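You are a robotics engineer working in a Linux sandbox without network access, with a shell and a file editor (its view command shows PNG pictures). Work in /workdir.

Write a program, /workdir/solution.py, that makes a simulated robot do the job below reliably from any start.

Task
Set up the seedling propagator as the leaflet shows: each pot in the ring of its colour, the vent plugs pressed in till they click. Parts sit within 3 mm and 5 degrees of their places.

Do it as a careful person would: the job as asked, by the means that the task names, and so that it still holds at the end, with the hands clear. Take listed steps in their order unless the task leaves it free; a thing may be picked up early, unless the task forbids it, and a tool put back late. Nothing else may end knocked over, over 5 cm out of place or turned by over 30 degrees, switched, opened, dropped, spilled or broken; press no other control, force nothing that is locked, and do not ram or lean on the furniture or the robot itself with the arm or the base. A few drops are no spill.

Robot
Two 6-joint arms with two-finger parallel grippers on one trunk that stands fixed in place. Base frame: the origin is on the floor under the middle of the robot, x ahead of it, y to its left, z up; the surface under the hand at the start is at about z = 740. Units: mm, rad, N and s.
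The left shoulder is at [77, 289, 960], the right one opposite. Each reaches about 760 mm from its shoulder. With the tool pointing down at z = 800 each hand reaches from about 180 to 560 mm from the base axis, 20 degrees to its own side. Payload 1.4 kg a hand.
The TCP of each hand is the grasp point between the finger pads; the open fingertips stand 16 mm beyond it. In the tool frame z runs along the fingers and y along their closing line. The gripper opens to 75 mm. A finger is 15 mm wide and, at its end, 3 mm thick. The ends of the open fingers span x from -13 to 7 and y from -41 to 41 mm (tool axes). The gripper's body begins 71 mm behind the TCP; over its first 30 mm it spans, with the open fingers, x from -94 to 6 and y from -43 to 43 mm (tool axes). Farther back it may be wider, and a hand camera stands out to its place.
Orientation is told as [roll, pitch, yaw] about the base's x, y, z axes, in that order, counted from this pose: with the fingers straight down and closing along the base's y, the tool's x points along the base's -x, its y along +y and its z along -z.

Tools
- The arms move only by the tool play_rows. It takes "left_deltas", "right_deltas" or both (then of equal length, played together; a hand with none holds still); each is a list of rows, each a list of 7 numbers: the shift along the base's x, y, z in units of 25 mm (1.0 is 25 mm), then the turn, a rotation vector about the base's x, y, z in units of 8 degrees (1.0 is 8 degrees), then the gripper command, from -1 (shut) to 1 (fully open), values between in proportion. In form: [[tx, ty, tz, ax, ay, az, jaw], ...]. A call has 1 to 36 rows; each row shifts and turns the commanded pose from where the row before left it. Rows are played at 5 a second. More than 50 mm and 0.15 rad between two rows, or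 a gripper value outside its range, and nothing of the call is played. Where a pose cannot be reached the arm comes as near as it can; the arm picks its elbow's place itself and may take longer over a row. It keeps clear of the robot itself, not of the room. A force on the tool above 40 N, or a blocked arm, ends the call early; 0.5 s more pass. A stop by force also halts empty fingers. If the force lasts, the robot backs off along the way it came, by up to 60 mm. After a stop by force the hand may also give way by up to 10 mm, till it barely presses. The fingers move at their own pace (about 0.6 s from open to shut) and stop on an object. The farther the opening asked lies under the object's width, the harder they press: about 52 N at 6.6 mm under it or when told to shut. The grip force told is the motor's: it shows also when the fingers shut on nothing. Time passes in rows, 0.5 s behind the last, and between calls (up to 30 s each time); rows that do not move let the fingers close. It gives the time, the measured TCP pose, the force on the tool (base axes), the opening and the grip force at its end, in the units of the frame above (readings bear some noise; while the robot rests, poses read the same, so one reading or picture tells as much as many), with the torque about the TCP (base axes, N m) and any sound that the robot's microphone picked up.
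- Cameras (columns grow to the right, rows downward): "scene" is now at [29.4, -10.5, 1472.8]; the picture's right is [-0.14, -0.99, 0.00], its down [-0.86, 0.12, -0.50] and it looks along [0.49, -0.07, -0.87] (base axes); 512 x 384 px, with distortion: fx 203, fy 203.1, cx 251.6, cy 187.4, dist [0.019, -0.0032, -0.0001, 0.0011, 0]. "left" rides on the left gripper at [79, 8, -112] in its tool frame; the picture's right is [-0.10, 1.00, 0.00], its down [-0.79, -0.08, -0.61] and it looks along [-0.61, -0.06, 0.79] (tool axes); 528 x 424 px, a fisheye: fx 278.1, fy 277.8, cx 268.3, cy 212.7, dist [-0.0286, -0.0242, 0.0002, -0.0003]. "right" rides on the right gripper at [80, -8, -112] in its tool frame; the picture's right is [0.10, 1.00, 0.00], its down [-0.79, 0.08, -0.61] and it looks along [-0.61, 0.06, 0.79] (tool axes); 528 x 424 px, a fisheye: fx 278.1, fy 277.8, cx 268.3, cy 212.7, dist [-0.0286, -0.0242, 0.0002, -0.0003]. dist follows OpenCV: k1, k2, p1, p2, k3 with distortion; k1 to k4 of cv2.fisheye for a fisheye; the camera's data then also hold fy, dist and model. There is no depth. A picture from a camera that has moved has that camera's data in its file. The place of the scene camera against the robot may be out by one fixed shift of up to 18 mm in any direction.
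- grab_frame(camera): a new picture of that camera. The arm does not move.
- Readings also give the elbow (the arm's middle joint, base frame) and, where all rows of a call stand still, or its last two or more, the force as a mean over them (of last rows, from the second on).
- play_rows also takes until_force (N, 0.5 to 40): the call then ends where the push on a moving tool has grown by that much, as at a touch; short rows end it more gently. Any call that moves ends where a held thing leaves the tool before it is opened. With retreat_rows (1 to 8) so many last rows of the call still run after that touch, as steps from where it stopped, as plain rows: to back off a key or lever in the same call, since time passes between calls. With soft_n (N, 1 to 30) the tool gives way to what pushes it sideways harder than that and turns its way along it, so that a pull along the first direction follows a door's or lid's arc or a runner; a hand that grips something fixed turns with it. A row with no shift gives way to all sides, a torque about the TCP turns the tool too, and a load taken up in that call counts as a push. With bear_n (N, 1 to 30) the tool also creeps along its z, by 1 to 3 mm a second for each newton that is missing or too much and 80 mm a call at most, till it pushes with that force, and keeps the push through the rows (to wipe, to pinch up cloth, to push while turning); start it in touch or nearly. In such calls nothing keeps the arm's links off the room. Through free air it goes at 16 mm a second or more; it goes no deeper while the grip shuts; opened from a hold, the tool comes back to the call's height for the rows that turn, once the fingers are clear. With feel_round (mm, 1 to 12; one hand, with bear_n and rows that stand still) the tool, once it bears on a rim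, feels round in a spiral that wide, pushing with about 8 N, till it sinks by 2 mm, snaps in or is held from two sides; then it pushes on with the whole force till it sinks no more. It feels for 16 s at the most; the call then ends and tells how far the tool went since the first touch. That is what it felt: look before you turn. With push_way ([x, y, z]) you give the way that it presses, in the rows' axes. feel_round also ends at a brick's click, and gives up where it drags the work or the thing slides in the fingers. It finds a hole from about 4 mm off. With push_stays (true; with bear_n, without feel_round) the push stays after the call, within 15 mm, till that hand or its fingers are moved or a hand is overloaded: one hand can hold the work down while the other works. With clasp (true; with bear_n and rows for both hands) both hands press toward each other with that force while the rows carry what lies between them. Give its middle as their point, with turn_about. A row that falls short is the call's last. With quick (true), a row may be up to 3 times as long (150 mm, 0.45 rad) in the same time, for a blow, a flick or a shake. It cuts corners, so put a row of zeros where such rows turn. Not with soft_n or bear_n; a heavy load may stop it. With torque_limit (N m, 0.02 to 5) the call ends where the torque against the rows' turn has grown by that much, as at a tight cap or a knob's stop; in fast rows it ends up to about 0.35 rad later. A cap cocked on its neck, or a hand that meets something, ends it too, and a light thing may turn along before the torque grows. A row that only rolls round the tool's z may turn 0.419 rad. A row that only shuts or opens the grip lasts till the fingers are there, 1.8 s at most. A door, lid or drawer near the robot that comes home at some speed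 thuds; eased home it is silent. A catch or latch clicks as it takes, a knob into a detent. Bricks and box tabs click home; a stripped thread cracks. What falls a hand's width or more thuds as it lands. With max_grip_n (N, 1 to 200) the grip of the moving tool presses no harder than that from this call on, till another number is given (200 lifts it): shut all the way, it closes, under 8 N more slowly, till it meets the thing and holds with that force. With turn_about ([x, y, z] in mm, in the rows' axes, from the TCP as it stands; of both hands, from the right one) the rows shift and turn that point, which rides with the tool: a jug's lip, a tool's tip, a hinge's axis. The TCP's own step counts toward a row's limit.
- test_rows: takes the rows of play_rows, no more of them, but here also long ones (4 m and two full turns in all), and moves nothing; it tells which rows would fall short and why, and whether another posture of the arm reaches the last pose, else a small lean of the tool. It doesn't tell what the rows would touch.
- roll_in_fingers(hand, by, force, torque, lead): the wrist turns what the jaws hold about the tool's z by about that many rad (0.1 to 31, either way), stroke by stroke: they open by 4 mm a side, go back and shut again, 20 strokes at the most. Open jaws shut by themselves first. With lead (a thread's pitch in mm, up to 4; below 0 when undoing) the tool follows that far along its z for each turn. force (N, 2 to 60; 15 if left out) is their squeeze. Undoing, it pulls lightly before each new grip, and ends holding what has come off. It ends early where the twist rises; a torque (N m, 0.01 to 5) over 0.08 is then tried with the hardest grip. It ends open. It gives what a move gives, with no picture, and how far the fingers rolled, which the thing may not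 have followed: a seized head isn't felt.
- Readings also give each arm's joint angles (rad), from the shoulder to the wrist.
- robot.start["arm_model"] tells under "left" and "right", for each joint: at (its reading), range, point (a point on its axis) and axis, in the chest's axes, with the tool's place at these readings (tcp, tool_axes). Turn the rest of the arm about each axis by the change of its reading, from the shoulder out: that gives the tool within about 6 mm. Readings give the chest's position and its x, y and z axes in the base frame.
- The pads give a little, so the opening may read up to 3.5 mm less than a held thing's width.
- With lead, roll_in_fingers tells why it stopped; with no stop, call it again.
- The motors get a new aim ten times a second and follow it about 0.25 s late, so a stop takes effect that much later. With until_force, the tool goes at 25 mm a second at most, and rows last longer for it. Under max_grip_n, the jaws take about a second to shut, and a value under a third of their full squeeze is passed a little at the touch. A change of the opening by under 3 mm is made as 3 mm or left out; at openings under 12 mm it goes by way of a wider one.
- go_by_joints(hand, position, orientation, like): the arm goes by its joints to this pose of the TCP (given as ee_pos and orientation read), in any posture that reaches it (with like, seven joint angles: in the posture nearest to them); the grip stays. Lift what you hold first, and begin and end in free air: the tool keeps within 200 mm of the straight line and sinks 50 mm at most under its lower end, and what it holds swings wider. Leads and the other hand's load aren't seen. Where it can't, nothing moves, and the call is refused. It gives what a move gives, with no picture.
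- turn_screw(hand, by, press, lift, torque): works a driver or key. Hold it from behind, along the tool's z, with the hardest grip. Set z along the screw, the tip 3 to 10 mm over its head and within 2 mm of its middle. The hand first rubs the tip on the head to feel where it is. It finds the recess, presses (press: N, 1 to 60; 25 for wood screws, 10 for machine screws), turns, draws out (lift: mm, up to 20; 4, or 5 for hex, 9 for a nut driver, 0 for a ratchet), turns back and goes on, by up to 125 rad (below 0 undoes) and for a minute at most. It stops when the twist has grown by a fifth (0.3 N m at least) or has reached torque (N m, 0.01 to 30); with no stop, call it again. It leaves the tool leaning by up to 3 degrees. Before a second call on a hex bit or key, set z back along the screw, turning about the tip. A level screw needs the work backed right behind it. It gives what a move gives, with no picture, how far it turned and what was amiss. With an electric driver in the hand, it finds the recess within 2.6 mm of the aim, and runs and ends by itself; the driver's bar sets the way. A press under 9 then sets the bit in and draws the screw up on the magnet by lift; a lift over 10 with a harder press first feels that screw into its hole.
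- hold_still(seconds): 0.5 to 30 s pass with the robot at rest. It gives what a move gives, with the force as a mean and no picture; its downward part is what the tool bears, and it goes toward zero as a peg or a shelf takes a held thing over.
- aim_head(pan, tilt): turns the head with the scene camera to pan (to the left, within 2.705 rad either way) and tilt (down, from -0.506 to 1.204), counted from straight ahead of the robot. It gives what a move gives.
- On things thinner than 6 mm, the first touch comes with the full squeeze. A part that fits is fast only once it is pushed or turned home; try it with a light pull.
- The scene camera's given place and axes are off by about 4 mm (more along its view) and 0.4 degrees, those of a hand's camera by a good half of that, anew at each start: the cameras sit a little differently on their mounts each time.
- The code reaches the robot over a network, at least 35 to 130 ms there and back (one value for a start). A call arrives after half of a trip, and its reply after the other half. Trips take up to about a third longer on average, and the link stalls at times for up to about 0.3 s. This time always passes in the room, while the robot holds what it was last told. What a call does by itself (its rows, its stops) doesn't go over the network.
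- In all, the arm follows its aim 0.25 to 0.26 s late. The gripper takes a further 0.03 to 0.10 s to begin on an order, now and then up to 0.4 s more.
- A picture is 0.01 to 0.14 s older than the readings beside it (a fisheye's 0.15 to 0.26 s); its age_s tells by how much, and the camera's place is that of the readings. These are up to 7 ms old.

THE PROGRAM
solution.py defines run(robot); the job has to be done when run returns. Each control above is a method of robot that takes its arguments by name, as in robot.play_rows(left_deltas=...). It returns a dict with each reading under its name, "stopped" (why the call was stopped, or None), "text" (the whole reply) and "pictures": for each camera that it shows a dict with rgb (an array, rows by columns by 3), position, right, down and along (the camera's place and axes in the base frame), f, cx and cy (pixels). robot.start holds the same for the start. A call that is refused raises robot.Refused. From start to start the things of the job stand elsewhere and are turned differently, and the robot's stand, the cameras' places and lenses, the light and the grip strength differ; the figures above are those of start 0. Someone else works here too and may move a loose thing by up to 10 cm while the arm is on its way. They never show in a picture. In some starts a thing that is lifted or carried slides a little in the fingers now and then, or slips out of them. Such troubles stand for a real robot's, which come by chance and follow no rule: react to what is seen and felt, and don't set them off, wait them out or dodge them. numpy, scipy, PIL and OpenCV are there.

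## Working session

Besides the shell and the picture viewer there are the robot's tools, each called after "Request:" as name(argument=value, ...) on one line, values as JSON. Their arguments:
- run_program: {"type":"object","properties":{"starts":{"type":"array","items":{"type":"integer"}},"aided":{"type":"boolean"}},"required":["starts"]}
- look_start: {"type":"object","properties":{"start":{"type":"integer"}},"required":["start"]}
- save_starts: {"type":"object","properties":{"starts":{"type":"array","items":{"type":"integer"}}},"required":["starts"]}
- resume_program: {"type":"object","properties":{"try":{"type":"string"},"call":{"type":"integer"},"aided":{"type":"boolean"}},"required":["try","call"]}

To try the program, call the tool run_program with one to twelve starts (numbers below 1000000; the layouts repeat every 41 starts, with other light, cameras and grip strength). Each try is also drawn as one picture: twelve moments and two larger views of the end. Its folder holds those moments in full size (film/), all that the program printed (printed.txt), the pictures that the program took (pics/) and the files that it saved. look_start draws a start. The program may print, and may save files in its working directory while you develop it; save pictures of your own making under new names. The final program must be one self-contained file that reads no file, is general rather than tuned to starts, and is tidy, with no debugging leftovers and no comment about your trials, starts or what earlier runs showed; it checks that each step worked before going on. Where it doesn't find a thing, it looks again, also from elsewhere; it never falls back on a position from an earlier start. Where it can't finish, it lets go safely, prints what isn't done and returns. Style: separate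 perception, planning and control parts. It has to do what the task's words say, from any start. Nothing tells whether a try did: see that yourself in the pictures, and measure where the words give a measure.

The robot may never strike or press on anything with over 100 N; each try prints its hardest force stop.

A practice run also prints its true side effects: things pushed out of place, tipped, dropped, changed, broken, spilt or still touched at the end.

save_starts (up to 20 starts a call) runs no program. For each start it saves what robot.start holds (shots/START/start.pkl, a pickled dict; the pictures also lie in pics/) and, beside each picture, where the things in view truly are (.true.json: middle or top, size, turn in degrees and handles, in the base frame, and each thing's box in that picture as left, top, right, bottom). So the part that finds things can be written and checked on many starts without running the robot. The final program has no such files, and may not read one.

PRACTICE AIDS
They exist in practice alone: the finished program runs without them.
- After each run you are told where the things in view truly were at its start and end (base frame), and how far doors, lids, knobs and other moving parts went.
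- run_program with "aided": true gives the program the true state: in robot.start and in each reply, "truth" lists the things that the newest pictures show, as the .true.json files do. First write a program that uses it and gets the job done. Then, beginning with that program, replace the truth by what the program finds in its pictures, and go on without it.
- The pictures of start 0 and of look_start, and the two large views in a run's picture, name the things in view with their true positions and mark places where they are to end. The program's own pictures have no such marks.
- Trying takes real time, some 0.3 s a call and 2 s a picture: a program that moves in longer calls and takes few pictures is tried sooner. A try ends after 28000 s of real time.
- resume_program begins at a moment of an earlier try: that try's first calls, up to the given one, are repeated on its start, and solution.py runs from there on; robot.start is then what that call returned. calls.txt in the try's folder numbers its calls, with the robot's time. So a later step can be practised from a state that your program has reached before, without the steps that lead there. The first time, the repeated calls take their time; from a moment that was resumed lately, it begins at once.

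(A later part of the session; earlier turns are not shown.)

```bash
cd /workdir && ls && wc -l src/*.py tmp/*.py && cat build.py && cat src/a_geometry.py
```

```text
build.py
pics
runs
shots
solution.py
src
start0
tmp
   187 src/a_geometry.py
   227 src/b_models.py
   517 src/c_percep.py
   217 src/d_plan.py
   332 src/e_control.py
    16 tmp/armerr.py
    32 tmp/armerr2.py
    91 tmp/base.py
   260 tmp/c_percep_old.py
    43 tmp/dbg.py
    20 tmp/dettest.py
    16 tmp/dev.py
    40 tmp/dimfit.py
    18 tmp/exp1.py
    47 tmp/fake.py
    57 tmp/fingerfit.py
    16 tmp/geo.py
    15 tmp/geomfit.py
    29 tmp/geomfit2.py
    28 tmp/kin.py
    41 tmp/kinds_dev.py
    21 tmp/kp.py
    16 tmp/mont.py
    27 tmp/plantest.py
    18 tmp/plot.py
    70 tmp/rackfit.py
    16 tmp/sagtest.py
    25 tmp/show.py
     4 tmp/t.py
    50 tmp/vis.py
  2496 total
import glob,sys
src=''.join(open(f).read() for f in sorted(glob.glob('/workdir/src/[a-z]_*.py')))
if len(sys.argv)>1 and sys.argv[1]=='final':
    src=''.join(l for l in src.splitlines(True) if not l.rstrip().endswith('# dbg'))
else:
    src+=open('/workdir/tmp/dbg.py').read()
    for f in sys.argv[1:]: src+=open(f).read()
compile(src,'solution.py','exec'); open('/workdir/solution.py','w').write(src); print(len(src.splitlines()),'lines')
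"""Sets up the seedling propagator: rack, gauge tube, float, four pots, dome and two vent plugs.

The file has four parts: models (geometry of the parts and of the arms), perception (finding the parts and fitting
their outlines to the pictures), planning (grasps, free places and paths) and control (moves and the job's steps).
Units are mm and rad. A pose is a 4 x 4 matrix.
"""
import functools
import itertools

import cv2
import numpy as np
from scipy import ndimage
from scipy.spatial import ConvexHull
from scipy.spatial.transform import Rotation

TABLE = 740.0
DEG = np.pi / 180
UP = np.array([0.0, 0.0, 1.0])
FINGERS_DOWN = np.diag([-1.0, 1.0, -1.0])
PAD_MIDDLE = np.array([1.0, 0.0, 8.0])

# The kit's measures that say where the parts go.
TRAY_FLOOR, LEDGE, ROOF, STUB = 3.0, 24.4, 78.5, 6.0
RINGS = {"yellow": (56, 27), "white": (56, -27), "blue": (-56, 27), "orange": (-56, -27)}
VENTS = (55.0, -55.0)
LEAFLET_HALF, LEAFLET_HEIGHT, LEAFLET_LEAN = 210.0, 265.0, 27 * DEG

COLOURS = ["green", "blue", "yellow", "orange", "coral", "red", "pale", "white", "light", "dark"]


# ======================================================================================================================
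# Models
# ======================================================================================================================

def turn(vector):
    return cv2.Rodrigues(np.asarray(vector, float))[0]


def turn_vector(matrix):
    return Rotation.from_matrix(matrix).as_rotvec()


def turn_between(start, end):
    """The shortest turn, as a vector, that takes one unit vector to another."""
    axis = np.cross(start, end)
    return unit(axis) * np.arctan2(length(axis), start @ end)


def about_x(angle):
    return turn([angle, 0, 0])


def about_y(angle):
    return turn([0, angle, 0])


def about_z(angle):
    return turn([0, 0, angle])


def make_pose(position=(0, 0, 0), axes=None):
    pose = np.eye(4)
    pose[:3, 3] = position
    if axes is not None:
        pose[:3, :3] = axes
    return pose


def inverse(pose):
    return make_pose(-pose[:3, :3].T @ pose[:3, 3], pose[:3, :3].T)


def carry(pose, points):
    return np.asarray(points, float) @ pose[:3, :3].T + pose[:3, 3]


def shifted(pose, shift):
    return make_pose(pose[:3, 3] + shift, pose[:3, :3])


def nudged(pose, step):
    """The pose after a shift (step[:3]) and a turn about its own origin (step[3:]), both in its parent's axes."""
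    return make_pose(pose[:3, 3] + step[:3], turn(step[3:]) @ pose[:3, :3])


def step_between(start, end):
    return np.r_[end[:3, 3] - start[:3, 3], turn_vector(end[:3, :3] @ start[:3, :3].T)]


def heading(pose):
    return np.arctan2(pose[1, 0], pose[0, 0])


def lean(pose):
    return np.arccos(np.clip(pose[2, 2], -1, 1))


def length(vector):
    return np.linalg.norm(vector, axis=-1)


def unit(vector):
    return vector / np.maximum(length(vector), 1e-9)[..., None]


def ramp(value, start, end):
    return np.clip((value - start) / (end - start), 0, 1)


def circle(radius, z, centre=(0, 0), count=40):
    angle = np.arange(count) * 2 * np.pi / count
    return np.c_[centre[0] + radius * np.cos(angle), centre[1] + radius * np.sin(angle), np.full(count, float(z))]


def rectangle(half_x, half_y, z):
    return np.array([[half_x, half_y, z], [-half_x, half_y, z], [-half_x, -half_y, z], [half_x, -half_y, z]], float)


def along_line(corners, eye, spacing):
    """Points on a closed line at even steps of the angle of sight, with the line's direction at each."""
    sides = np.roll(corners, -1, 0) - corners
    sight = corners + sides / 2 - eye
    ends = np.r_[0, np.cumsum(length(np.cross(sides, unit(sight))) / length(sight) + 1e-9)]
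    count = int(np.clip(ends[-1] / spacing, 8, 160))
    marks = (np.arange(count) + 0.5) * ends[-1] / count
    side = np.searchsorted(ends, marks) - 1
    part = (marks - ends[side]) / (ends[side + 1] - ends[side])
    return corners[side] + sides[side] * part[:, None], unit(sides[side])


class Solid:
    """A convex piece of a part. Its outline is looked for in pictures if it has a colour."""

    def __init__(self, vertices, colour=None, clear=False):
        self.vertices = np.asarray(vertices, float)
        self.colour, self.clear = colour, clear
        self.planes = np.unique(ConvexHull(self.vertices).equations.round(5), axis=0)
        self.centre = (self.vertices.min(0) + self.vertices.max(0)) / 2
        self.radius = length(self.vertices - self.centre).max()

    def distance(self, points):
        """About the distance of points from the solid, below zero inside it."""
        return (points @ self.planes[:, :3].T + self.planes[:, 3]).max(-1)

    def blocks(self, eye, points, grown):
        """Which of the sight lines from the eye to the points pass through the solid, grown by a margin."""
        sight = points - eye
        near = length(np.cross(unit(sight), self.centre - eye)) < self.radius + 2 * abs(grown)
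        if near.any():
            height = self.planes[:, :3] @ eye + self.planes[:, 3] - grown
            rate = sight[near] @ self.planes[:, :3].T
            crossing = -height / np.where(np.abs(rate) < 1e-9, 1e-9, rate)
            enter = np.where(rate <= -1e-9, crossing, 0).max(1)
            leave = np.where(rate > -1e-9, crossing, 1).min(1)
            near[near] = enter < leave
        return near

    def outline(self, eye):
        """The vertices on the solid's silhouette, in order."""
        along = unit(self.centre - eye)
        side = unit(np.cross(along, [0.31, 0.95, 0.04]))
        sight = self.vertices - eye
        flat = sight @ np.array([side, np.cross(along, side)]).T / np.maximum(sight @ along, 1)[:, None]
        return self.vertices[cv2.convexHull(flat.astype(np.float32), returnPoints=False).ravel()]


def box(xs, ys, zs, colour=None, clear=False):
    return Solid(list(itertools.product(xs, ys, zs)), colour, clear)


def lathe(profile, colour=None, count=40):
    """A convex solid of revolution, from (radius, height) pairs."""
    return Solid(np.vstack([circle(radius, z, count=count) for radius, z in profile]), colour)


class Mark:
    """A closed level line on a part that shows as an edge, with a colour on its inner or its outer side.

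    With only = 1 (or -1) it is used just where its outward normal points toward (or away from) the eye. A fine mark
    is used just from within some distance.
    """

    def __init__(self, corners, colour, inside, only=0, within=np.inf):
        self.corners, self.colour, self.inside, self.only, self.within = corners, colour, inside, only, within

    def shows_from(self, eye):
        return eye[2] > self.corners[0, 2] + 5 and length(eye - self.corners.mean(0)) < self.within
```

```bash
cd /workdir && cat src/b_models.py
```

```text
class Grip:
    """A way to hold a part: where, along which line and how hard the fingers close, and how low their tips go."""

    def __init__(self, place, azimuth, width, low, top, squeeze=200):
        self.place, self.azimuth, self.width, self.low, self.squeeze = place, azimuth, width, low, squeeze
        self.depth = top - low

    def opening(self, gap):
        return min(round(self.width + gap), 75)

    def tool(self, tilt):
        """The tool's pose in the part's frame, leaning by the tilt about the closing line."""
        axes = about_z(self.azimuth - np.pi / 2) @ about_y(-tilt) @ FINGERS_DOWN
        height = self.low + 7 * (np.cos(tilt) + abs(np.sin(tilt)))
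        return make_pose(np.r_[self.place, height] - axes @ PAD_MIDDLE, axes)


class Kind:
    """The shape of a part. Its frame has the origin in the middle of its foot, x along its length and z up."""

    def __init__(self, name, solids, marks=(), grips=(), is_round=False, bulk=None):
        self.name, self.solids, self.marks, self.grips, self.is_round = name, solids, marks, grips, is_round
        self.bulk = bulk or solids
        self.vertices = np.vstack([solid.vertices for solid in solids])
        self.hull = box(*np.c_[self.vertices.min(0), self.vertices.max(0)])
        self.half, self.height = self.vertices[:, :2].max(0), self.vertices[:, 2].max()
        self.turns = np.array([make_pose(axes=about_z(a * DEG)) for a in range(0, 360, 15 if is_round else 180)])

    def sole(self, margin):
        """Points all over the part's footprint, widened by a margin."""
        xs, ys = (np.linspace(-half, half, int(half / 9) + 2) for half in self.half + margin)
        return np.array(list(itertools.product(xs, ys, [0])))

    def edges(self, eye, spacing):
        """The edge points that the part does not hide itself: places, directions, outward ways and colours."""
        found = []
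        for solid in (solid for solid in self.solids if solid.colour):
            points, ways = along_line(solid.outline(eye), eye, spacing)
            outward = unit(np.cross(ways, points - eye))
            outward *= np.sign(((points - solid.centre) * outward).sum(1))[:, None]
            beside, keep = points + 0.8 * outward, np.ones(len(points), bool)
            for other in (other for other in self.solids if other is not solid):
                if other.colour == solid.colour:
                    keep &= ~other.blocks(eye, eye + 3 * (beside - eye), 0)
                elif not other.clear and not solid.clear:
                    keep &= ~other.blocks(eye, beside, 0)
            found.append((points[keep], ways[keep], outward[keep], np.full(keep.sum(), COLOURS.index(solid.colour))))
        for mark in (mark for mark in self.marks if mark.shows_from(eye)):
            points, ways = along_line(mark.corners, eye, spacing)
            outward = np.cross(ways, UP)
            keep = mark.only * (unit(eye - points) * outward).sum(1) >= 0.08 * abs(mark.only)
            for other in (other for other in self.solids if not other.clear):
                keep &= ~other.blocks(eye, points + 2 * unit(eye - points), 0.3)
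            outward = outward if mark.inside else -outward
            found.append((points[keep], ways[keep], outward[keep], np.full(keep.sum(), COLOURS.index(mark.colour))))
        return [np.concatenate(column) for column in zip(*found)]


def bevelled_box(half_x, half_y, low, high, bevel, colour, clear=False):
    rings = [rectangle(half_x - dx, half_y - dy, z) for z in (low, high - bevel) for dx, dy in ((bevel, 0), (0, bevel))]
    return Solid(np.vstack([*rings, rectangle(half_x - bevel, half_y - bevel, high)]), colour, clear)


def make_tray():
    solids, grips = [bevelled_box(101, 66, 0, 34, 2.8, "green", clear=True)], []
    for side in (1, -1):
        for inner_x, inner_y, top in ((98.2, 63, 33.7), (91.1, 56.1, LEDGE)):
            solids += [box((side * inner_x, side * 100), (-65, 65), (0, top)),
                       box((-100, 100), (side * inner_y, side * 65), (0, top))]
        grips += [Grip((side * 96, 0), 0, 10, 12, 34), Grip((0, side * 61), np.pi / 2, 10, 12, 34)]
    steps = [(98.2, 63, 34, False), (98.2, 63, LEDGE, True), (91.1, 56.1, LEDGE, False), (91.1, 56.1, TRAY_FLOOR, True)]
    marks = [Mark(rectangle(x, y, z), "light", inside, -1, 300) for x, y, z, inside in steps]
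    return Kind("tray", solids, marks, grips, bulk=solids[1:])


def make_rack():
    solids, grips = [box((-89.25, 89.25), (-54.4, 54.4), (21, 24), "pale")], []
    for side in (1, -1):
        solids += [box((-3.5, 3.5), (side * 26, side * 52), (24, 44))]
        solids += [box((x - 4, x + 4), (side * 46, side * 53), (0, 21)) for x in (-84, 84)]
        grips += [Grip((0, side * 39), 0, 7, 29, 44), Grip((0, side * 39), np.pi / 2, 26, 29, 44)]
    marks = [Mark(circle(11.65, 24), "light", False, 1)]
    for colour, centre in RINGS.items():
        marks += [Mark(circle(24.4, 24, centre), colour, True), Mark(circle(19.1, 24, centre), colour, False, 1)]
    return Kind("rack", solids, marks, grips)


def make_dome():
    shell = Solid(np.vstack([rectangle(94.9, 59.8, 0), rectangle(94.9, 59.8, 10.3), rectangle(87.1, 53, ROOF)]),
                  "pale", clear=True)
    marks = [Mark(rectangle(94.9, 59.8, 10.3), "light", True, -1), Mark(rectangle(93.9, 58.8, 10.3), "light", False, 1)]
    for x in VENTS:
        marks += [Mark(circle(13.9, ROOF, (x, 0)), "green", True), Mark(circle(9.5, ROOF, (x, 0)), "green", False)]
    return Kind("dome", [shell, bevelled_box(6.2, 23.6, ROOF, 100, 1.2, "green")], marks,
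                [Grip((0, 0), 0, 12.4, 84, 100), Grip((0, 0), np.pi / 2, 47, 84, 100)])


def make_pot(colour):
    shade = "pale" if colour == "white" else colour
    solids = [lathe([(15, 0), (19.4, 35)], shade), lathe([(21, 35), (21, 44.7)], shade),
              lathe([(3, 44.7), (15, 56), (12, 68)], count=10)]
    marks = [Mark(circle(19.1, 44.7), "light", False, 1, 260)]
    return Kind(colour + " pot", solids, marks, [Grip((0, 0), 0, 42, 32, 46, 25)], True)


def make_tube():
    solids = [lathe([(9.8, 0), (10.85, 1.1), (10.85, 43.7), (10.55, 44)], "dark")]
    return Kind("tube", solids, [Mark(circle(7.2, 43.2), "dark", True, -1)], [Grip((0, 0), 0, 22, 30, 44, 30)], True)


def make_float():
    solids = [lathe([(6, 0), (6.75, 0.7), (6.75, 30.3), (2.9, 31.3)], "coral"), lathe([(2.9, 31), (2.9, 50)], "coral"),
              lathe([(2.9, 48.8), (5.85, 52.2), (5.85, 65.3), (5.1, 66)], "coral")]
    return Kind("float", solids, [], [Grip((0, 0), 0, 12, 52, 66, 30)], True)


def make_plug():
    solids = [lathe([(13.9, STUB), (13.9, 18.5), (12.4, 20)], "red"), lathe([(9, 0), (9, STUB)], count=12)]
    marks = [Mark(circle(9.6, 20), "dark", True, within=210), Mark(circle(7.9, 20), "dark", False, within=210)]
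    return Kind("plug", solids, marks, [Grip((0, 0), 0, 28, 10, 20)], True)


class OpenFingers:
    """The outline of the open fingers, as the hand's own camera sees it."""
    name, solids = "fingers", ()
    OUTLINE = np.array([[-46.9, 1.95, -32.8], [-7.05, 0, 13.9], [7.9, 0, 14.1], [6.6, 3.04, 12], [6.1, 7.72, -12.1],
                        [7.3, 22.65, -51.3]])

    def __init__(self, opening):
        self.outlines = [(self.OUTLINE + [0, opening / 2, 0]) * [1, side, 1] for side in (1, -1)]

    def edges(self, eye, spacing):
        found = []
        for outline, k in itertools.product(self.outlines, (0, 3, 4)):
            points = np.linspace(outline[k], outline[k + 1], 32)[3:-3]
            ways = np.tile(unit(outline[k + 1] - outline[k]), (len(points), 1))
            outward = unit(np.cross(ways, points - eye))
            outward *= np.sign(outward[:, 1] * outline[0, 1])[:, None] * (1 if k else -1)
            found.append((points, ways, outward, np.full(len(points), COLOURS.index("dark"))))
        return [np.concatenate(column) for column in zip(*found)]


# Level cuts through a finger: z, the ends in x, and the thickness.
FINGER_CUTS = np.array([[15, -7, 8, 3], [-12, -29, 7, 8], [-51, -62, 7, 23], [-70, -80, 7, 24]], float)


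@functools.lru_cache(maxsize=None)
def hand_kind(opening):
    """The fingers and the gripper's body in the tool's frame."""
    solids = [box((-94, 8), (-60, 60), (-101, -68))]
    for side, cuts in itertools.product((1, -1), (FINGER_CUTS[:2], FINGER_CUTS[1:])):
        solids.append(Solid([(x, side * (opening / 2 + y), z) for z, *xs, thick in cuts for x in xs for y in (0, thick)]))
    return Kind("hand", solids)


@functools.lru_cache(maxsize=None)
def hand_points(opening):
    """Points on the fingers, and on the body, the wrist and the camera with some room around, in the tool's frame."""
    points = []
    for z in (15, 11, 6, 0, -8, -18, -30, -45, -60):
        back, front, thick = (np.interp(-z, -FINGER_CUTS[:, 0], FINGER_CUTS[:, k]) for k in (1, 2, 3))
        points += [(x, side * (opening / 2 + y), z) for x in np.linspace(back, front, 3) for y in (0, thick)
                   for side in (1, -1)]
    points += itertools.product(np.linspace(-100, 12, 5), np.linspace(-60, 60, 6), [-66])
    points += itertools.product([-100, 12], np.linspace(-60, 60, 6), [-105])
    points += itertools.product([5], [-30, 0, 30], [-140, -180, -220, -260])
    points += [(87 + x, y, z - 122) for x, z, _ in circle(25, 0, count=8) for y in (-28, 0, 28)]
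    return np.array(points, float)


class Arm:
    """The kinematics of one arm."""
    LIMITS = np.array([[-2.583, 3.019], [-1.536, 2.059], [0.35, 3.054], [-1.536, 1.536], [0.035, 3.107], [-2.059, 2.059]])
    STIFFNESS = 1000 * np.array([80.0, 80, 80, 10, 10, 10])
    SHOULDER, UPPER, FORE, WRIST, TOOL = 20, 264, np.array([245, 0, 60]), 74, np.array([44, 0, 166.3])
    FLANGE = np.array([[0, 0, 1], [0, 1, 0], [-1, 0, 0]], float)

    def __init__(self, side):
        self.side, self.sign = side, 1 if side == "left" else -1
        self.base = np.array([60.0, 300 * self.sign, 960])

    def chain(self, joints):
        """The tool's pose, and the twist that each joint gives it (velocity at the origin, then the axis)."""
        ways = np.array([[0, 0, -self.sign], [0, 1, 0], [0, 1, 0], [0, 1, 0], [0, 0, self.sign], [-self.sign, 0, 0]])
        links = [[self.SHOULDER, 0, 0], [0, 0, self.UPPER], self.FORE, [self.WRIST, 0, 0], [0, 0, 0],
                 self.FLANGE @ self.TOOL]
        point, axes, points, lines = self.base, np.eye(3), [], []
        for angle, way, link in zip(joints - np.array([0, 0, 1, 0, 1, 0]) * np.pi / 2, ways, links):
            points.append(point)
            lines.append(axes @ way)
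            axes = axes @ turn(angle * way)
            point = point + axes @ link
        return make_pose(point, axes @ self.FLANGE), np.c_[np.cross(points, lines), lines].T

    def forward(self, joints):
        return self.chain(joints)[0]

    def jacobian(self, joints, point):
        """How a point that rides with the tool shifts, and how the tool turns, with each joint."""
        twists = self.chain(joints)[1]
        return np.vstack([twists[:3] + np.cross(twists[3:].T, point).T, twists[3:]])

    def inverse(self, poses):
        """The joints for one or many poses of the tool; the arm is stretched where a pose is out of reach."""
        axes = poses[..., :3, :3]
        x, y, z = np.moveaxis(poses[..., :3, 3] - axes @ self.TOOL - self.base, -1, 0)
        yaw = np.arctan2(y, x)
        cos, sin, flange = np.cos(yaw)[..., None], np.sin(yaw)[..., None], axes @ self.FLANGE.T
        ahead, aside = cos * flange[..., 0, :] + sin * flange[..., 1, :], cos * flange[..., 1, :] - sin * flange[..., 0, :]
        pitch = np.arctan2(-flange[..., 2, 0], ahead[..., 0])
        out, up = np.hypot(x, y) - self.SHOULDER - self.WRIST * np.cos(pitch), z + self.WRIST * np.sin(pitch)
        fore = length(self.FORE)
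        bend = np.arccos(np.clip((out ** 2 + up ** 2 - self.UPPER ** 2 - fore ** 2) / (2 * self.UPPER * fore), -1, 1))
        shoulder = np.arctan2(out, up) - np.arctan2(fore * np.sin(bend), self.UPPER + fore * np.cos(bend))
        elbow = bend + np.arctan2(self.FORE[2], self.FORE[0])
        return np.stack([-self.sign * yaw, shoulder, elbow, pitch - shoulder - elbow + np.pi / 2,
                         np.pi / 2 + self.sign * np.arcsin(np.clip(aside[..., 0], -1, 1)),
                         -self.sign * np.arctan2(-aside[..., 2], aside[..., 1])], -1)

    def margin(self, joints):
        """How far the joints are from the nearest limit; the stretched arm counts as one."""
        return np.minimum(joints - self.LIMITS[:, 0], self.LIMITS[:, 1] - joints).min(-1)

    def within(self, joints):
        return np.clip(joints, self.LIMITS[:, 0] + 0.04, self.LIMITS[:, 1] - 0.04)
```

```bash
cd /workdir && sed -n 1,270p src/c_percep.py
```

```text
# ======================================================================================================================
# Perception
# ======================================================================================================================

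WOOD_CHROMA = np.array([0.13, -0.17])
# For the first six COLOURS, seen from the wood's chroma: hue (degrees), its half width, least and full strength.
HUES = [(192, 27, 0.14, 0.36), (135, 25, 0.27, 0.45), (277, 20, 0.12, 0.35), (326, 24, 0.10, 0.30),
        (339, 17, 0.20, 0.50), (4, 15, 0.18, 0.45)]


def spread(level=0.0, upright=0.0, tilt=0.0, yaw=0.0):
    """Standard deviations of a pose: in x and y, in z, and (in degrees) about x and y and about z."""
    return np.maximum([level, level, upright, tilt * DEG, tilt * DEG, yaw * DEG], [0.02] * 3 + [1e-4] * 3)


# How a part may lie off in the fingers (in the tool's axes) when they have just closed, and how it may slide there.
IN_HAND = np.array([1.0, 0.5, 1.0, 0.6 * DEG, 1.5 * DEG, 0.6 * DEG])
SLIDING = np.array([0.8, 0.1, 0.8, 0.2 * DEG, 1.2 * DEG, 0.2 * DEG])


class View:
    """A picture of a hand's fisheye camera, with one map for each colour that the parts have."""

    def __init__(self, picture, camera):
        self.rgb = picture["rgb"].astype(np.float32)
        self.size = np.array(self.rgb.shape[1::-1])
        self.focal = np.array([picture["f"], picture["fy"]])
        self.middle = np.array([picture["cx"], picture["cy"]])
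        self.dist = np.r_[1, picture["dist"]]
        self.maps = self._colour_maps(camera)

    def pixels(self, local):
        """The pixels of points given in the camera's own frame."""
        radius = np.hypot(local[..., 0], local[..., 1]) + 1e-9
        angle = np.minimum(np.arctan2(radius, local[..., 2]), 1.4)
        bent = angle * np.polyval(self.dist[::-1], angle ** 2)
        return local[..., :2] * (bent / radius)[..., None] * self.focal + self.middle

    def shows(self, pixels):
        return ((pixels > 4) & (pixels < self.size - 5)).all(-1) & (length(pixels - self.middle) < 0.93 * self.focal[0])

    @staticmethod
    def sample(image, pixels):
        """An image's values at a two-dimensional array of pixels."""
        return cv2.remap(image, pixels.astype(np.float32), None, cv2.INTER_LINEAR, borderMode=cv2.BORDER_REPLICATE)

    def lookup(self, pixels, colours):
        """The value of each pixel in the map of its own colour."""
        column, row = np.moveaxis(np.clip(np.rint(pixels), 0, self.size - 1).astype(int), -1, 0)
        return self.maps[row, column, colours]

    def _colour_maps(self, camera):
        """The wood of the table serves as the reference for the camera's colour cast and brightness."""
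        logs = np.log(cv2.GaussianBlur(self.rgb, (0, 0), 0.7) + 12)
        chroma, light = logs[..., [0, 2]] - logs[..., 1:2], logs.mean(-1)
        table = np.moveaxis(np.mgrid[200:760:8, -560:480:8, TABLE:TABLE + 1], 0, -1)[:, :, 0]
        spots = self.pixels(carry(inverse(camera), table))
        tones, lights = (self.sample(image, spots)[self.shows(spots)] for image in (chroma, light))
        wood, level = WOOD_CHROMA, np.median(light)
        for reach in (0.15, 0.1, 0.07):
            alike = (length(tones - wood) < reach) & (lights > 4.1)
            if alike.sum() > 20:
                wood, level = np.median(tones[alike], 0), np.median(lights[alike])
        away, light = chroma - wood.astype(np.float32), light - np.float32(level)
        hue, strength = np.arctan2(away[..., 1], away[..., 0]) / np.float32(DEG), length(away)
        maps = [ramp(strength, low, high) * ramp(np.abs((hue - middle + 180) % 360 - 180), width + 6, width - 6)
                for middle, width, low, high in HUES]
        neutral = ramp(away @ np.float32([-0.6, 0.8]), 0.03, 0.15) * ramp(length(away + WOOD_CHROMA), 0.28, 0.16)
        pale = neutral * ramp(light, -0.75, -0.45)
        return np.stack([*maps, pale, 0.6 * pale + light, light / 0.6, -light / 0.6], -1).astype(np.float32)


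class HeadView(View):
    """A picture of the head's camera, which has an ordinary lens."""

    def pixels(self, local):
        flat = np.clip(local[..., :2] / np.maximum(local[..., 2:], 1), -1.7, 1.7)
        return flat * np.polyval(self.dist[2::-1], (flat ** 2).sum(-1))[..., None] * self.focal + self.middle

    def shows(self, pixels):
        return ((pixels > 1) & (pixels < self.size - 2)).all(-1)


def camera_pose(picture):
    axes = np.array([picture["right"], picture["down"], picture["along"]], float).T
    return make_pose(picture["position"], turn(turn_vector(axes)))


def find_leaflets(picture):
    """The poses of the leaflets' feet, from the paper's lower and side edges in a picture of the head's camera."""
    camera = camera_pose(picture)
    view = HeadView(picture, camera)
    paper = cv2.GaussianBlur(np.clip(view.maps[..., COLOURS.index("white")], 0, 1), (0, 0), 0.6)
    probes = []
    for inset in (7, -12):
        edge = [(inset, y) for y in np.linspace(-195, 195, 14)]
        edge += [(up, side * (LEAFLET_HALF - inset)) for up in np.linspace(20, 140, 7) for side in (1, -1)]
        probes += [(up * np.sin(LEAFLET_LEAN), y, up * np.cos(LEAFLET_LEAN)) for up, y in edge]
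    feet = np.moveaxis(np.mgrid[500:960:6, -700:900:8, TABLE:TABLE + 1], 0, -1).reshape(-1, 1, 3)
    yaws, scores = np.arange(-12, 13, 2) * DEG, []
    for yaw in yaws:
        values = view.sample(paper, view.pixels(carry(inverse(camera), feet + probes @ about_z(yaw).T)))
        inside, outside = np.split(values, 2, axis=1)
        scores.append((inside - outside).mean(1))
    best, found = np.max(scores, 0), []
    while best.max() > 0.42:
        k = np.argmax(best)
        found.append(make_pose(feet[k, 0], about_z(yaws[np.argmax(np.array(scores)[:, k])])))
        print('leaflet', found[-1][:2, 3], best[k])  # dbg
        best[np.abs(feet[:, 0, 1] - feet[k, 0, 1]) < 2 * LEAFLET_HALF] = 0
    return found


class Frame:
    """A pose relative to a parent frame, or to the base if it has none."""

    def __init__(self, parent=None, pose=np.eye(4)):
        self.parent, self.pose = parent, pose

    @property
    def world(self):
        return self.parent.world @ self.pose if self.parent else self.pose

    def lineage(self):
        return [self] + (self.parent.lineage() if self.parent else [])

    def move_by(self, step):
        self.pose = nudged(self.pose, step)

    def twists(self):
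        """The twist in the base frame that each of the six numbers of a step gives."""
        axes = self.parent.world[:3, :3] if self.parent else np.eye(3)
        return np.block([[axes, np.cross(self.world[:3, 3], axes.T).T], [np.zeros((3, 3)), axes]])


class Thing(Frame):
    def __init__(self, kind, parent=None, pose=np.eye(4)):
        super().__init__(parent, pose)
        self.kind = kind


class Posture(Frame):
    """The tool's pose as the joints' readings give it, with offsets for the sag that the motors do not see."""

    def __init__(self, arm, parent):
        super().__init__(parent)
        self.arm, self.joints, self.offsets = arm, np.zeros(6), np.zeros(6)

    def read(self, joints):
        self.joints = joints
        self.pose, self._twists = self.arm.chain(joints + self.offsets)

    def move_by(self, step):
        self.offsets = self.offsets + step
        self.read(self.joints)

    def twists(self):
        return self._twists


class Belief:
    """The frames whose poses are estimated, with the covariance of their errors (a Kalman filter's state)."""

    def __init__(self):
        self.frames, self.covariance = [], np.zeros((0, 0))

    def slot(self, frame):
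        return slice(6 * self.frames.index(frame), 6 * self.frames.index(frame) + 6)

    def reset(self, frame, deviations, keep=0.0):
        """Forgets the frame's error, or all but a part of it, and gives it these deviations anew."""
        if frame not in self.frames:
            self.frames.append(frame)
            self.covariance = np.pad(self.covariance, (0, 6))
        self.covariance[self.slot(frame)] *= keep
        self.covariance[:, self.slot(frame)] *= keep
        self.loosen(frame, deviations * np.sqrt(1 - keep ** 2))

    def loosen(self, frame, deviations):
        self.covariance[self.slot(frame), self.slot(frame)] += np.diag(np.square(deviations))

    def slopes(self, frame, points, ways):
        """How points that ride on a frame shift along the given ways, for a step of each estimated frame."""
        wrenches, slopes = np.c_[ways, np.cross(points, ways)], np.zeros((len(points), len(self.covariance)))
        for link in (link for link in frame.lineage() if link in self.frames):
            slopes[:, self.slot(link)] = wrenches @ link.twists()
        return slopes

    def pin(self, frame, deviation):
        """Takes in that the frame's origin is where it is thought to be, within this deviation."""
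        slopes = self.slopes(frame, np.tile(frame.world[:3, 3], (3, 1)), np.eye(3))
        shared = slopes @ self.covariance
        self.covariance -= shared.T @ np.linalg.solve(shared @ slopes.T + deviation ** 2 * np.eye(3), shared)


class Track:
    """What one picture shows of one thing: how many edge points, which part of all, and how well they match."""

    def __init__(self, thing):
        self.thing, self.count, self.seen, self.match, self.fill = thing, 0, 0.0, 0.0, 0.0

    @property
    def good(self):
        return self.count >= 10 and self.match >= 0.42

    @property
    def quality(self):
        return self.match * ramp(self.fill, 0.15, 0.6)

    @property
    def in_view(self):
        return np.sqrt(ramp(self.count, 8, 24 if self.thing.kind.is_round else 150) * ramp(self.seen, 0.1, 0.8))


class Fit:
    """Updates a belief from one picture, by fitting the things' outlines to the edges in it."""

    def __init__(self, view, camera, belief, things, screens):
        self.view, self.camera, self.belief, self.screens = view, camera, belief, screens
        self.tracks = {thing: Track(thing) for thing in things}
        self.prior = np.linalg.inv(belief.covariance)
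        self.normal, self.drift = self.prior, np.zeros(len(self.prior))

    def run(self):
        """Fits all things, then fits again without those that the picture does not bear out."""
        tracks = self._settle(list(self.tracks.values()), (6, 4, 3, 2), search=True)
        self._settle([track for track in tracks if track.good], (2, 1.5))
        self.belief.covariance = np.linalg.inv(self.normal)
        return self.tracks

    def _settle(self, tracks, reaches, search=False):
        for k, reach in enumerate(reaches):
            if k % 2 == 0:
                tracks = [track for track in tracks if self._choose_edges(track) >= 10]
            for track in tracks:
                self._find_edges(track, reach, self._best_shift(track) if search and k == 0 else 0)
            for scale in (reach, reach / 2, reach / 3):
                self._improve(tracks, scale)
        return tracks

    def _choose_edges(self, track):
        """Picks the thing's edge points that nothing else hides."""
        camera, own = self.camera.world, track.thing.world
        points, ways, outward, colours = track.thing.kind.edges(carry(inverse(own), camera[:3, 3]), 0.011)
        keep = self.view.shows(self.view.pixels(carry(inverse(camera) @ own, points)))
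        world = carry(own, points)
        world += 2.5 * unit(camera[:3, 3] - world)
        for other in self.screens:
            if other is not track.thing and keep.any():
                back = inverse(other.world)
                eye, local = carry(back, camera[:3, 3]), carry(back, world)
                if other.kind.hull.blocks(eye, local, 2).any():
                    for solid in (solid for solid in other.kind.solids if not solid.clear):
                        keep &= ~solid.blocks(eye, local, 1.0)
        track.points, track.ways, track.outward, track.colours = points[keep], ways[keep], outward[keep], colours[keep]
        track.count, track.seen = int(keep.sum()), keep.sum() / max(len(keep), 1)
        return track.count

    def _draw(self, track):
        """The pixels of the edge points, and the normals there, which point away from the colour."""
        to_camera = inverse(self.camera.world) @ track.thing.world
        pixels, ahead, out = (self.view.pixels(carry(to_camera, track.points + 0.05 * way))
                              for way in (0, track.ways, track.outward))
        normals = unit(ahead - pixels)[:, ::-1] * [1, -1]
        track.normals = normals * np.where(((out - pixels) * normals).sum(1) < 0, -1, 1)[:, None]
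        track.found = pixels
        return pixels, track.normals
```

```bash
cd /workdir && sed -n 270,520p src/c_percep.py
```

```text
    def _best_shift(self, track):
        """The shift in the picture, within the belief's doubt, at which the outline meets its colours best."""
        pixels, normals = self._draw(track)
        slopes = self._misses(track)[1][::4]
        reach = min(3.5 * np.sqrt(((slopes @ self.belief.covariance) * slopes).sum(1).max()), 40)
        if reach < 3:
            return 0
        pixels, normals, colours = (array[::max(1, len(pixels) // 90)] for array in (pixels, normals, track.colours))
        shifts = 2.0 * np.array(list(itertools.product(range(-int(reach / 2), int(reach / 2) + 1), repeat=2)))
        spots = pixels + shifts[:, None]
        fall = self.view.lookup(spots - 2 * normals, colours) - self.view.lookup(spots + 2 * normals, colours)
        return shifts[np.argmax(np.clip(fall, -0.3, 0.6).mean(1) * (1 - 0.25 * (length(shifts) / reach) ** 2))]

    def _find_edges(self, track, reach, shift):
        """Searches across each edge point for the end of its colour, then for the steepest change beside that."""
        pixels, normals = self._draw(track)
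        steps = np.arange(-reach - 3, reach + 3.1, 0.5)
        lines = [(pixels + shift + k * normals[:, ::-1] * [1, -1])[:, None] + steps[:, None] * normals[:, None]
                 for k in (-1, 0, 1)]
        colour = sum(self.view.lookup(line, track.colours[:, None]) for line in lines) / 3
        rgb = sum(self.view.sample(self.view.rgb, line) for line in lines) / 3
        fall = -6.4 * ndimage.gaussian_filter1d(colour, 1.5, order=1, mode="nearest")
        steep = length(ndimage.gaussian_filter1d(rgb, 1.2, axis=1, order=1, mode="nearest"))
        rows = np.arange(len(pixels))
        best = np.argmax((fall * np.exp(-0.5 * (steps / reach) ** 2))[:, 6:-6], 1) + 6
        strength = ramp(fall[rows, best], 0.05, 0.3)
        for _ in range(3):
            best += np.argmax([steep[rows, best + k] for k in (-1, 0, 1)], 0) - 1
        before, peak, after = (steep[rows, best + k] for k in (-1, 0, 1))
        offset = steps[best] + 0.25 * np.clip((before - after) / np.minimum(before - 2 * peak + after, -1e-6), -1, 1)
        track.found = pixels + shift + offset[:, None] * normals
        track.weights = strength * ramp(peak, 0.7, 2.5) * (peak >= np.maximum(before, after))
        filled = np.clip(colour[:, 1:len(steps) // 2].max(1), 0, 1)
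        track.fill = np.average(filled, weights=1.001 - (track.colours == COLOURS.index("light")))

    def _misses(self, track):
        """How far each edge point lies from its edge (pixels), and how that changes with the belief's frames."""
        points = carry(track.thing.world, track.points)
        moved = carry(inverse(self.camera.world), points + np.vstack([np.zeros(3), 0.01 * np.eye(3)])[:, None])
        across = ((self.view.pixels(moved) - track.found) * track.normals).sum(-1)
        slope = (across[1:] - across[0]).T / 0.01
        return across[0], self.belief.slopes(track.thing, points, slope) - self.belief.slopes(self.camera, points, slope)

    def _improve(self, tracks, scale):
        """One robust Gauss-Newton step. The errors along one outline are alike, so many points count for less each."""
        self.normal, pull = self.prior.copy(), self.prior @ self.drift
        for track in tracks:
            miss, slopes = self._misses(track)
            trust = track.weights / (1 + (miss / scale) ** 2) / (max(0.45, 0.4 * scale) ** 2 * (1 + track.count / 60))
            self.normal += slopes.T @ (trust[:, None] * slopes)
            pull += slopes.T @ (trust * miss)
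            track.match = (np.minimum(2 * track.weights, 1) * ramp(np.abs(miss), 1.6, 0.8)).mean()
        step = -np.linalg.solve(self.normal, pull)
        self.drift += step
        for frame in self.belief.frames:
            frame.move_by(step[self.belief.slot(frame)])


def try_pose(view, camera, kind, pose, deviations, screens):
    """Fits one part from a guessed pose, with the camera held fixed; gives its track."""
    thing, belief = Thing(kind, pose=pose), Belief()
    belief.reset(thing, deviations)
    return Fit(view, Frame(pose=camera), belief, [thing], screens).run()[thing]


class Finder:
    """Searches a stretch of the table for parts, in one picture that is laid flat at several heights."""
    CELL, RIM = 3.0, 45

    def __init__(self, view, camera, screens, low=(150, -740), high=(850, 580)):
        self.view, self.camera, self.screens = view, camera, screens
        x, y = (np.arange(a - self.RIM * self.CELL, b + self.RIM * self.CELL, self.CELL) for a, b in zip(low, high))
        self.cells = np.stack(np.meshgrid(x, y, [TABLE], indexing="ij"), -1)[:, :, 0]
        self.pixels = functools.lru_cache(None)(
            lambda level: view.pixels(carry(inverse(camera), self.cells + 6 * level * UP)).astype(np.float32))
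        self.flat = functools.lru_cache(None)(self._flat)

    def _flat(self, level, colour):
        pixels = self.pixels(level)
        image = self.view.sample(np.clip(self.view.maps[..., colour], 0, 1), pixels) * self.view.shows(pixels)
        return cv2.GaussianBlur(image, (0, 0), 0.6)

    @staticmethod
    def _probes(kind, rest):
        """Points just inside and just outside the outline of a part that rests so, with their colours and signs."""
        standing = kind.is_round and lean(rest) < 1
        points, _, outward, colours = kind.edges(carry(inverse(rest), [-280 * standing, 0, 400]), 0.012)
        chosen = np.flatnonzero(colours != COLOURS.index("light"))
        chosen = chosen[::max(1, len(chosen) // 40)]
        inside, outside = (2.5, 6) if kind.is_round else (3, 9)
        probes = np.vstack([points[chosen] - inside * outward[chosen], points[chosen] + outside * outward[chosen]])
        return carry(rest, probes), np.tile(colours[chosen], 2), np.repeat([1, -1], len(chosen)) / len(chosen)

    def guesses(self, kind, rest, count):
        """The poses at which the probes meet their colours best."""
        probes, colours, signs = self._probes(kind, rest)
        rows, columns = np.array(self.cells.shape[:2]) - 2 * self.RIM
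        yaws = np.arange(0, 360, (45 if lean(rest) < 1 else 15) if kind.is_round else 8) * DEG
        scores = np.zeros((len(yaws), rows, columns), np.float32)
        for score, yaw in zip(scores, yaws):
            cells = np.rint(probes @ about_z(yaw).T / [self.CELL, self.CELL, 6]).astype(int) + [self.RIM, self.RIM, 0]
            for (i, j, level), colour, sign in zip(cells, colours, signs):
                score += np.float32(sign) * self.flat(level, colour)[i:i + rows, j:j + columns]
        best = scores.max(0)
        peaks = np.argwhere((best == ndimage.maximum_filter(best, 13)) & (best > 0.2))
        peaks = sorted(peaks, key=lambda peak: -best[tuple(peak)])[:count]
        return [make_pose(self.cells[i + self.RIM, j + self.RIM], about_z(yaws[scores[:, i, j].argmax()]))
                for i, j in peaks]

    def find(self, kind, rest=np.eye(4), count=4):
        """Sightings of a kind of part: how sure each is, and its pose."""
        eye, sightings = self.camera[:3, 3], []
        for guess in self.guesses(kind, rest, count):
            deviations = spread(7, 10, 2, 0 if kind.is_round and lean(rest) < 1 else 6)
            track = try_pose(self.view, self.camera, kind, guess @ rest, deviations, self.screens)
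            foot = track.thing.pose @ inverse(rest)
            place = eye + (foot[:3, 3] - eye) * (TABLE - eye[2]) / (foot[2, 3] - eye[2])
            sightings.append((track.quality * track.in_view, make_pose(place, about_z(heading(foot))) @ rest))
        return sightings


class Eye:
    """The frames that lead from one arm's readings to its true tool and camera, each with its own kind of error."""
    PLAY = spread(1.3, 1.2, 0.22, 0.2)
    SAG = np.array([0.008, 0.01, 0.018, 0.026, 0.028, 0.04])

    def __init__(self, arm, mount, belief):
        self.arm, self.belief, self.last_joints = arm, belief, None
        self.base = Frame()
        self.posture = Posture(arm, self.base)
        self.flange = Frame(self.posture)
        self.tool = Frame(self.flange)
        self.camera = Frame(self.tool, mount)
        self.posture.read(arm.inverse(make_pose([380, 280 * arm.sign, 900], FINGERS_DOWN)))
        for frame, deviations in ((self.base, spread(7, 5)), (self.posture, self.SAG), (self.flange, spread(7, 5)),
                                  (self.tool, self.PLAY), (self.camera, spread(2.5, 2.5, 0.2, 0.2))):
            belief.reset(frame, deviations)
        belief.pin(self.tool, 3)

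    def move_to(self, joints):
        """Takes the joints' readings at a new picture; the farther they moved, the less of the old play holds."""
        moved = 0 if self.last_joints is None else np.abs(joints - self.last_joints).sum()
        keep = 0.9 * np.exp(-moved / 0.4)
        self.posture.read(joints)
        self.tool.pose, self.last_joints = nudged(np.eye(4), keep * step_between(np.eye(4), self.tool.pose)), joints
        self.belief.reset(self.tool, self.PLAY, keep)
        self.belief.loosen(self.posture, np.full(6, 0.0015 * np.sqrt(moved)))

    def joints_for(self, tools):
        """The readings at which the true tool has one or many given poses."""
        poses = inverse(self.base.pose) @ tools @ inverse(self.flange.pose @ self.tool.pose)
        return self.arm.inverse(poses) - self.posture.offsets

    def tool_at(self, joints):
        return self.base.pose @ self.arm.forward(joints + self.posture.offsets) @ self.flange.pose @ self.tool.pose


def squeezed(thing, hold, tool):
    """The pose that a thing takes when the fingers close on it: square to their pads and midway between them."""
    own, across = thing.world, tool[:3, 1]
    line = unit(across - own[:3, 2] * (own[:3, 2] @ across)) if thing.kind.is_round else own[:3, :3] @ hold[:3, 1]
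    pivot = make_pose(carry(own @ hold, PAD_MIDDLE))
    step = np.r_[across * (across @ (tool[:3, 3] - pivot[:3, 3])), turn_between(line, across)]
    return nudged(pivot, step) @ inverse(pivot) @ own


class Shot:
    """A picture with the readings that belong to it."""

    def __init__(self, eye, picture, opening):
        self.eye, self.joints, self.opening = eye, eye.posture.joints, opening
        self.tool, self.camera = eye.tool.world, eye.camera.world
        self.view = View(picture, self.camera)

    def hand(self):
        return Thing(hand_kind(round(self.opening)), pose=self.tool)


class Scene:
    """All that is known of the parts and of the hands' true poses."""

    def __init__(self):
        self.belief, self.things = Belief(), []

    def attach(self, thing, parent, deviations, world=None):
        """Ties a thing to the frame that now carries it (None for the table)."""
        world = thing.world if world is None else world
        thing.parent, thing.pose = parent, inverse(parent.world) @ world if parent else world
        self.belief.reset(thing, deviations)
        if thing not in self.things:
            self.things.append(thing)

    def calibrate(self, shot):
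        """Finds how the camera sits on the hand, from the outline of the open fingers."""
        fingers = Thing(OpenFingers(shot.opening), shot.eye.tool)
        return Fit(shot.view, shot.eye.camera, self.belief, [fingers], []).run()[fingers].good

    def observe(self, shot):
        """Updates the poses from a shot; gives the track of each thing."""
        shot.eye.move_to(shot.joints)
        for thing in self.things:
            self.belief.loosen(thing, spread(0.2, 0, 0, 0 if thing.kind.is_round else 0.05))
        hand = Thing(hand_kind(round(shot.opening)), shot.eye.tool)
        tracks = Fit(shot.view, shot.eye.camera, self.belief, self.things, self.things + [hand]).run()
        shot.tool, shot.camera = shot.eye.tool.world, shot.eye.camera.world
        return tracks

    def is_taken(self, kind, pose):
        """Whether a known thing already stands where this one is thought to be."""
        middle = carry(pose, kind.hull.centre)
        return any(other.kind.hull.distance(carry(inverse(other.world), middle)) < 6 for other in self.things)

    def support(self, kind, pose, shots):
        """How well all shots together bear out a small part near this pose, and the pose that they agree on."""
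        thing, belief, sure, total = Thing(kind, pose=pose), Belief(), 0, 0.4
        belief.reset(thing, spread(6, 0, 0, 0 if lean(pose) < 1 else 4))
        for shot in sorted(shots, key=lambda shot: length(shot.camera[:3, 3] - pose[:3, 3])):
            belief.loosen(thing, spread(1.2, 0.5))
            track = Fit(shot.view, Frame(pose=shot.camera), belief, [thing], self.things + [shot.hand()]).run()[thing]
            sure, total = sure + track.quality * track.in_view ** 2, total + track.in_view ** 2
        return sure / total, make_pose([*thing.pose[:2, 3], pose[2, 3]], thing.pose[:3, :3])

    def locate(self, thing, shots, finders):
        """Looks for a thing all over the shots, and enters it if it is there."""
        kind, sightings = thing.kind, []
        for quality, pose in sorted((s for finder in finders for s in finder.find(kind)), key=lambda s: -s[0]):
            is_new = all(length(pose[:2, 3] - other[:2, 3]) > 14 for _, other in sightings)
            if quality > 0.5 and is_new and not self.is_taken(kind, pose):
                sightings.append((quality, pose))
        if kind.is_round:
            sightings = [self.support(kind, pose, shots) for _, pose in sightings[:7]]
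        quality, pose = max(sightings, key=lambda s: s[0], default=(0, None))
        if quality > 0.5:
            self.attach(thing, None, spread(6) if kind.is_round else spread(25, yaw=4), pose)
        return quality > 0.5

    def survey(self, things, shots):
        """Finds the large parts first: they show how the arms sag, which sharpens the search for the small ones."""
        for large in (True, False):
            finders = [Finder(shot.view, shot.camera, [shot.hand()]) for shot in shots]
            for thing in (thing for thing in things if thing not in self.things and thing.kind.is_round != large):
                if self.locate(thing, shots, finders) and large:
                    for shot in sorted(shots, key=lambda shot: length(shot.camera[:3, 3] - thing.pose[:3, 3])):
                        self.observe(shot)
                    finders = [Finder(shot.view, shot.camera, [shot.hand()]) for shot in shots]
            for shot in shots:
                self.observe(shot)
```

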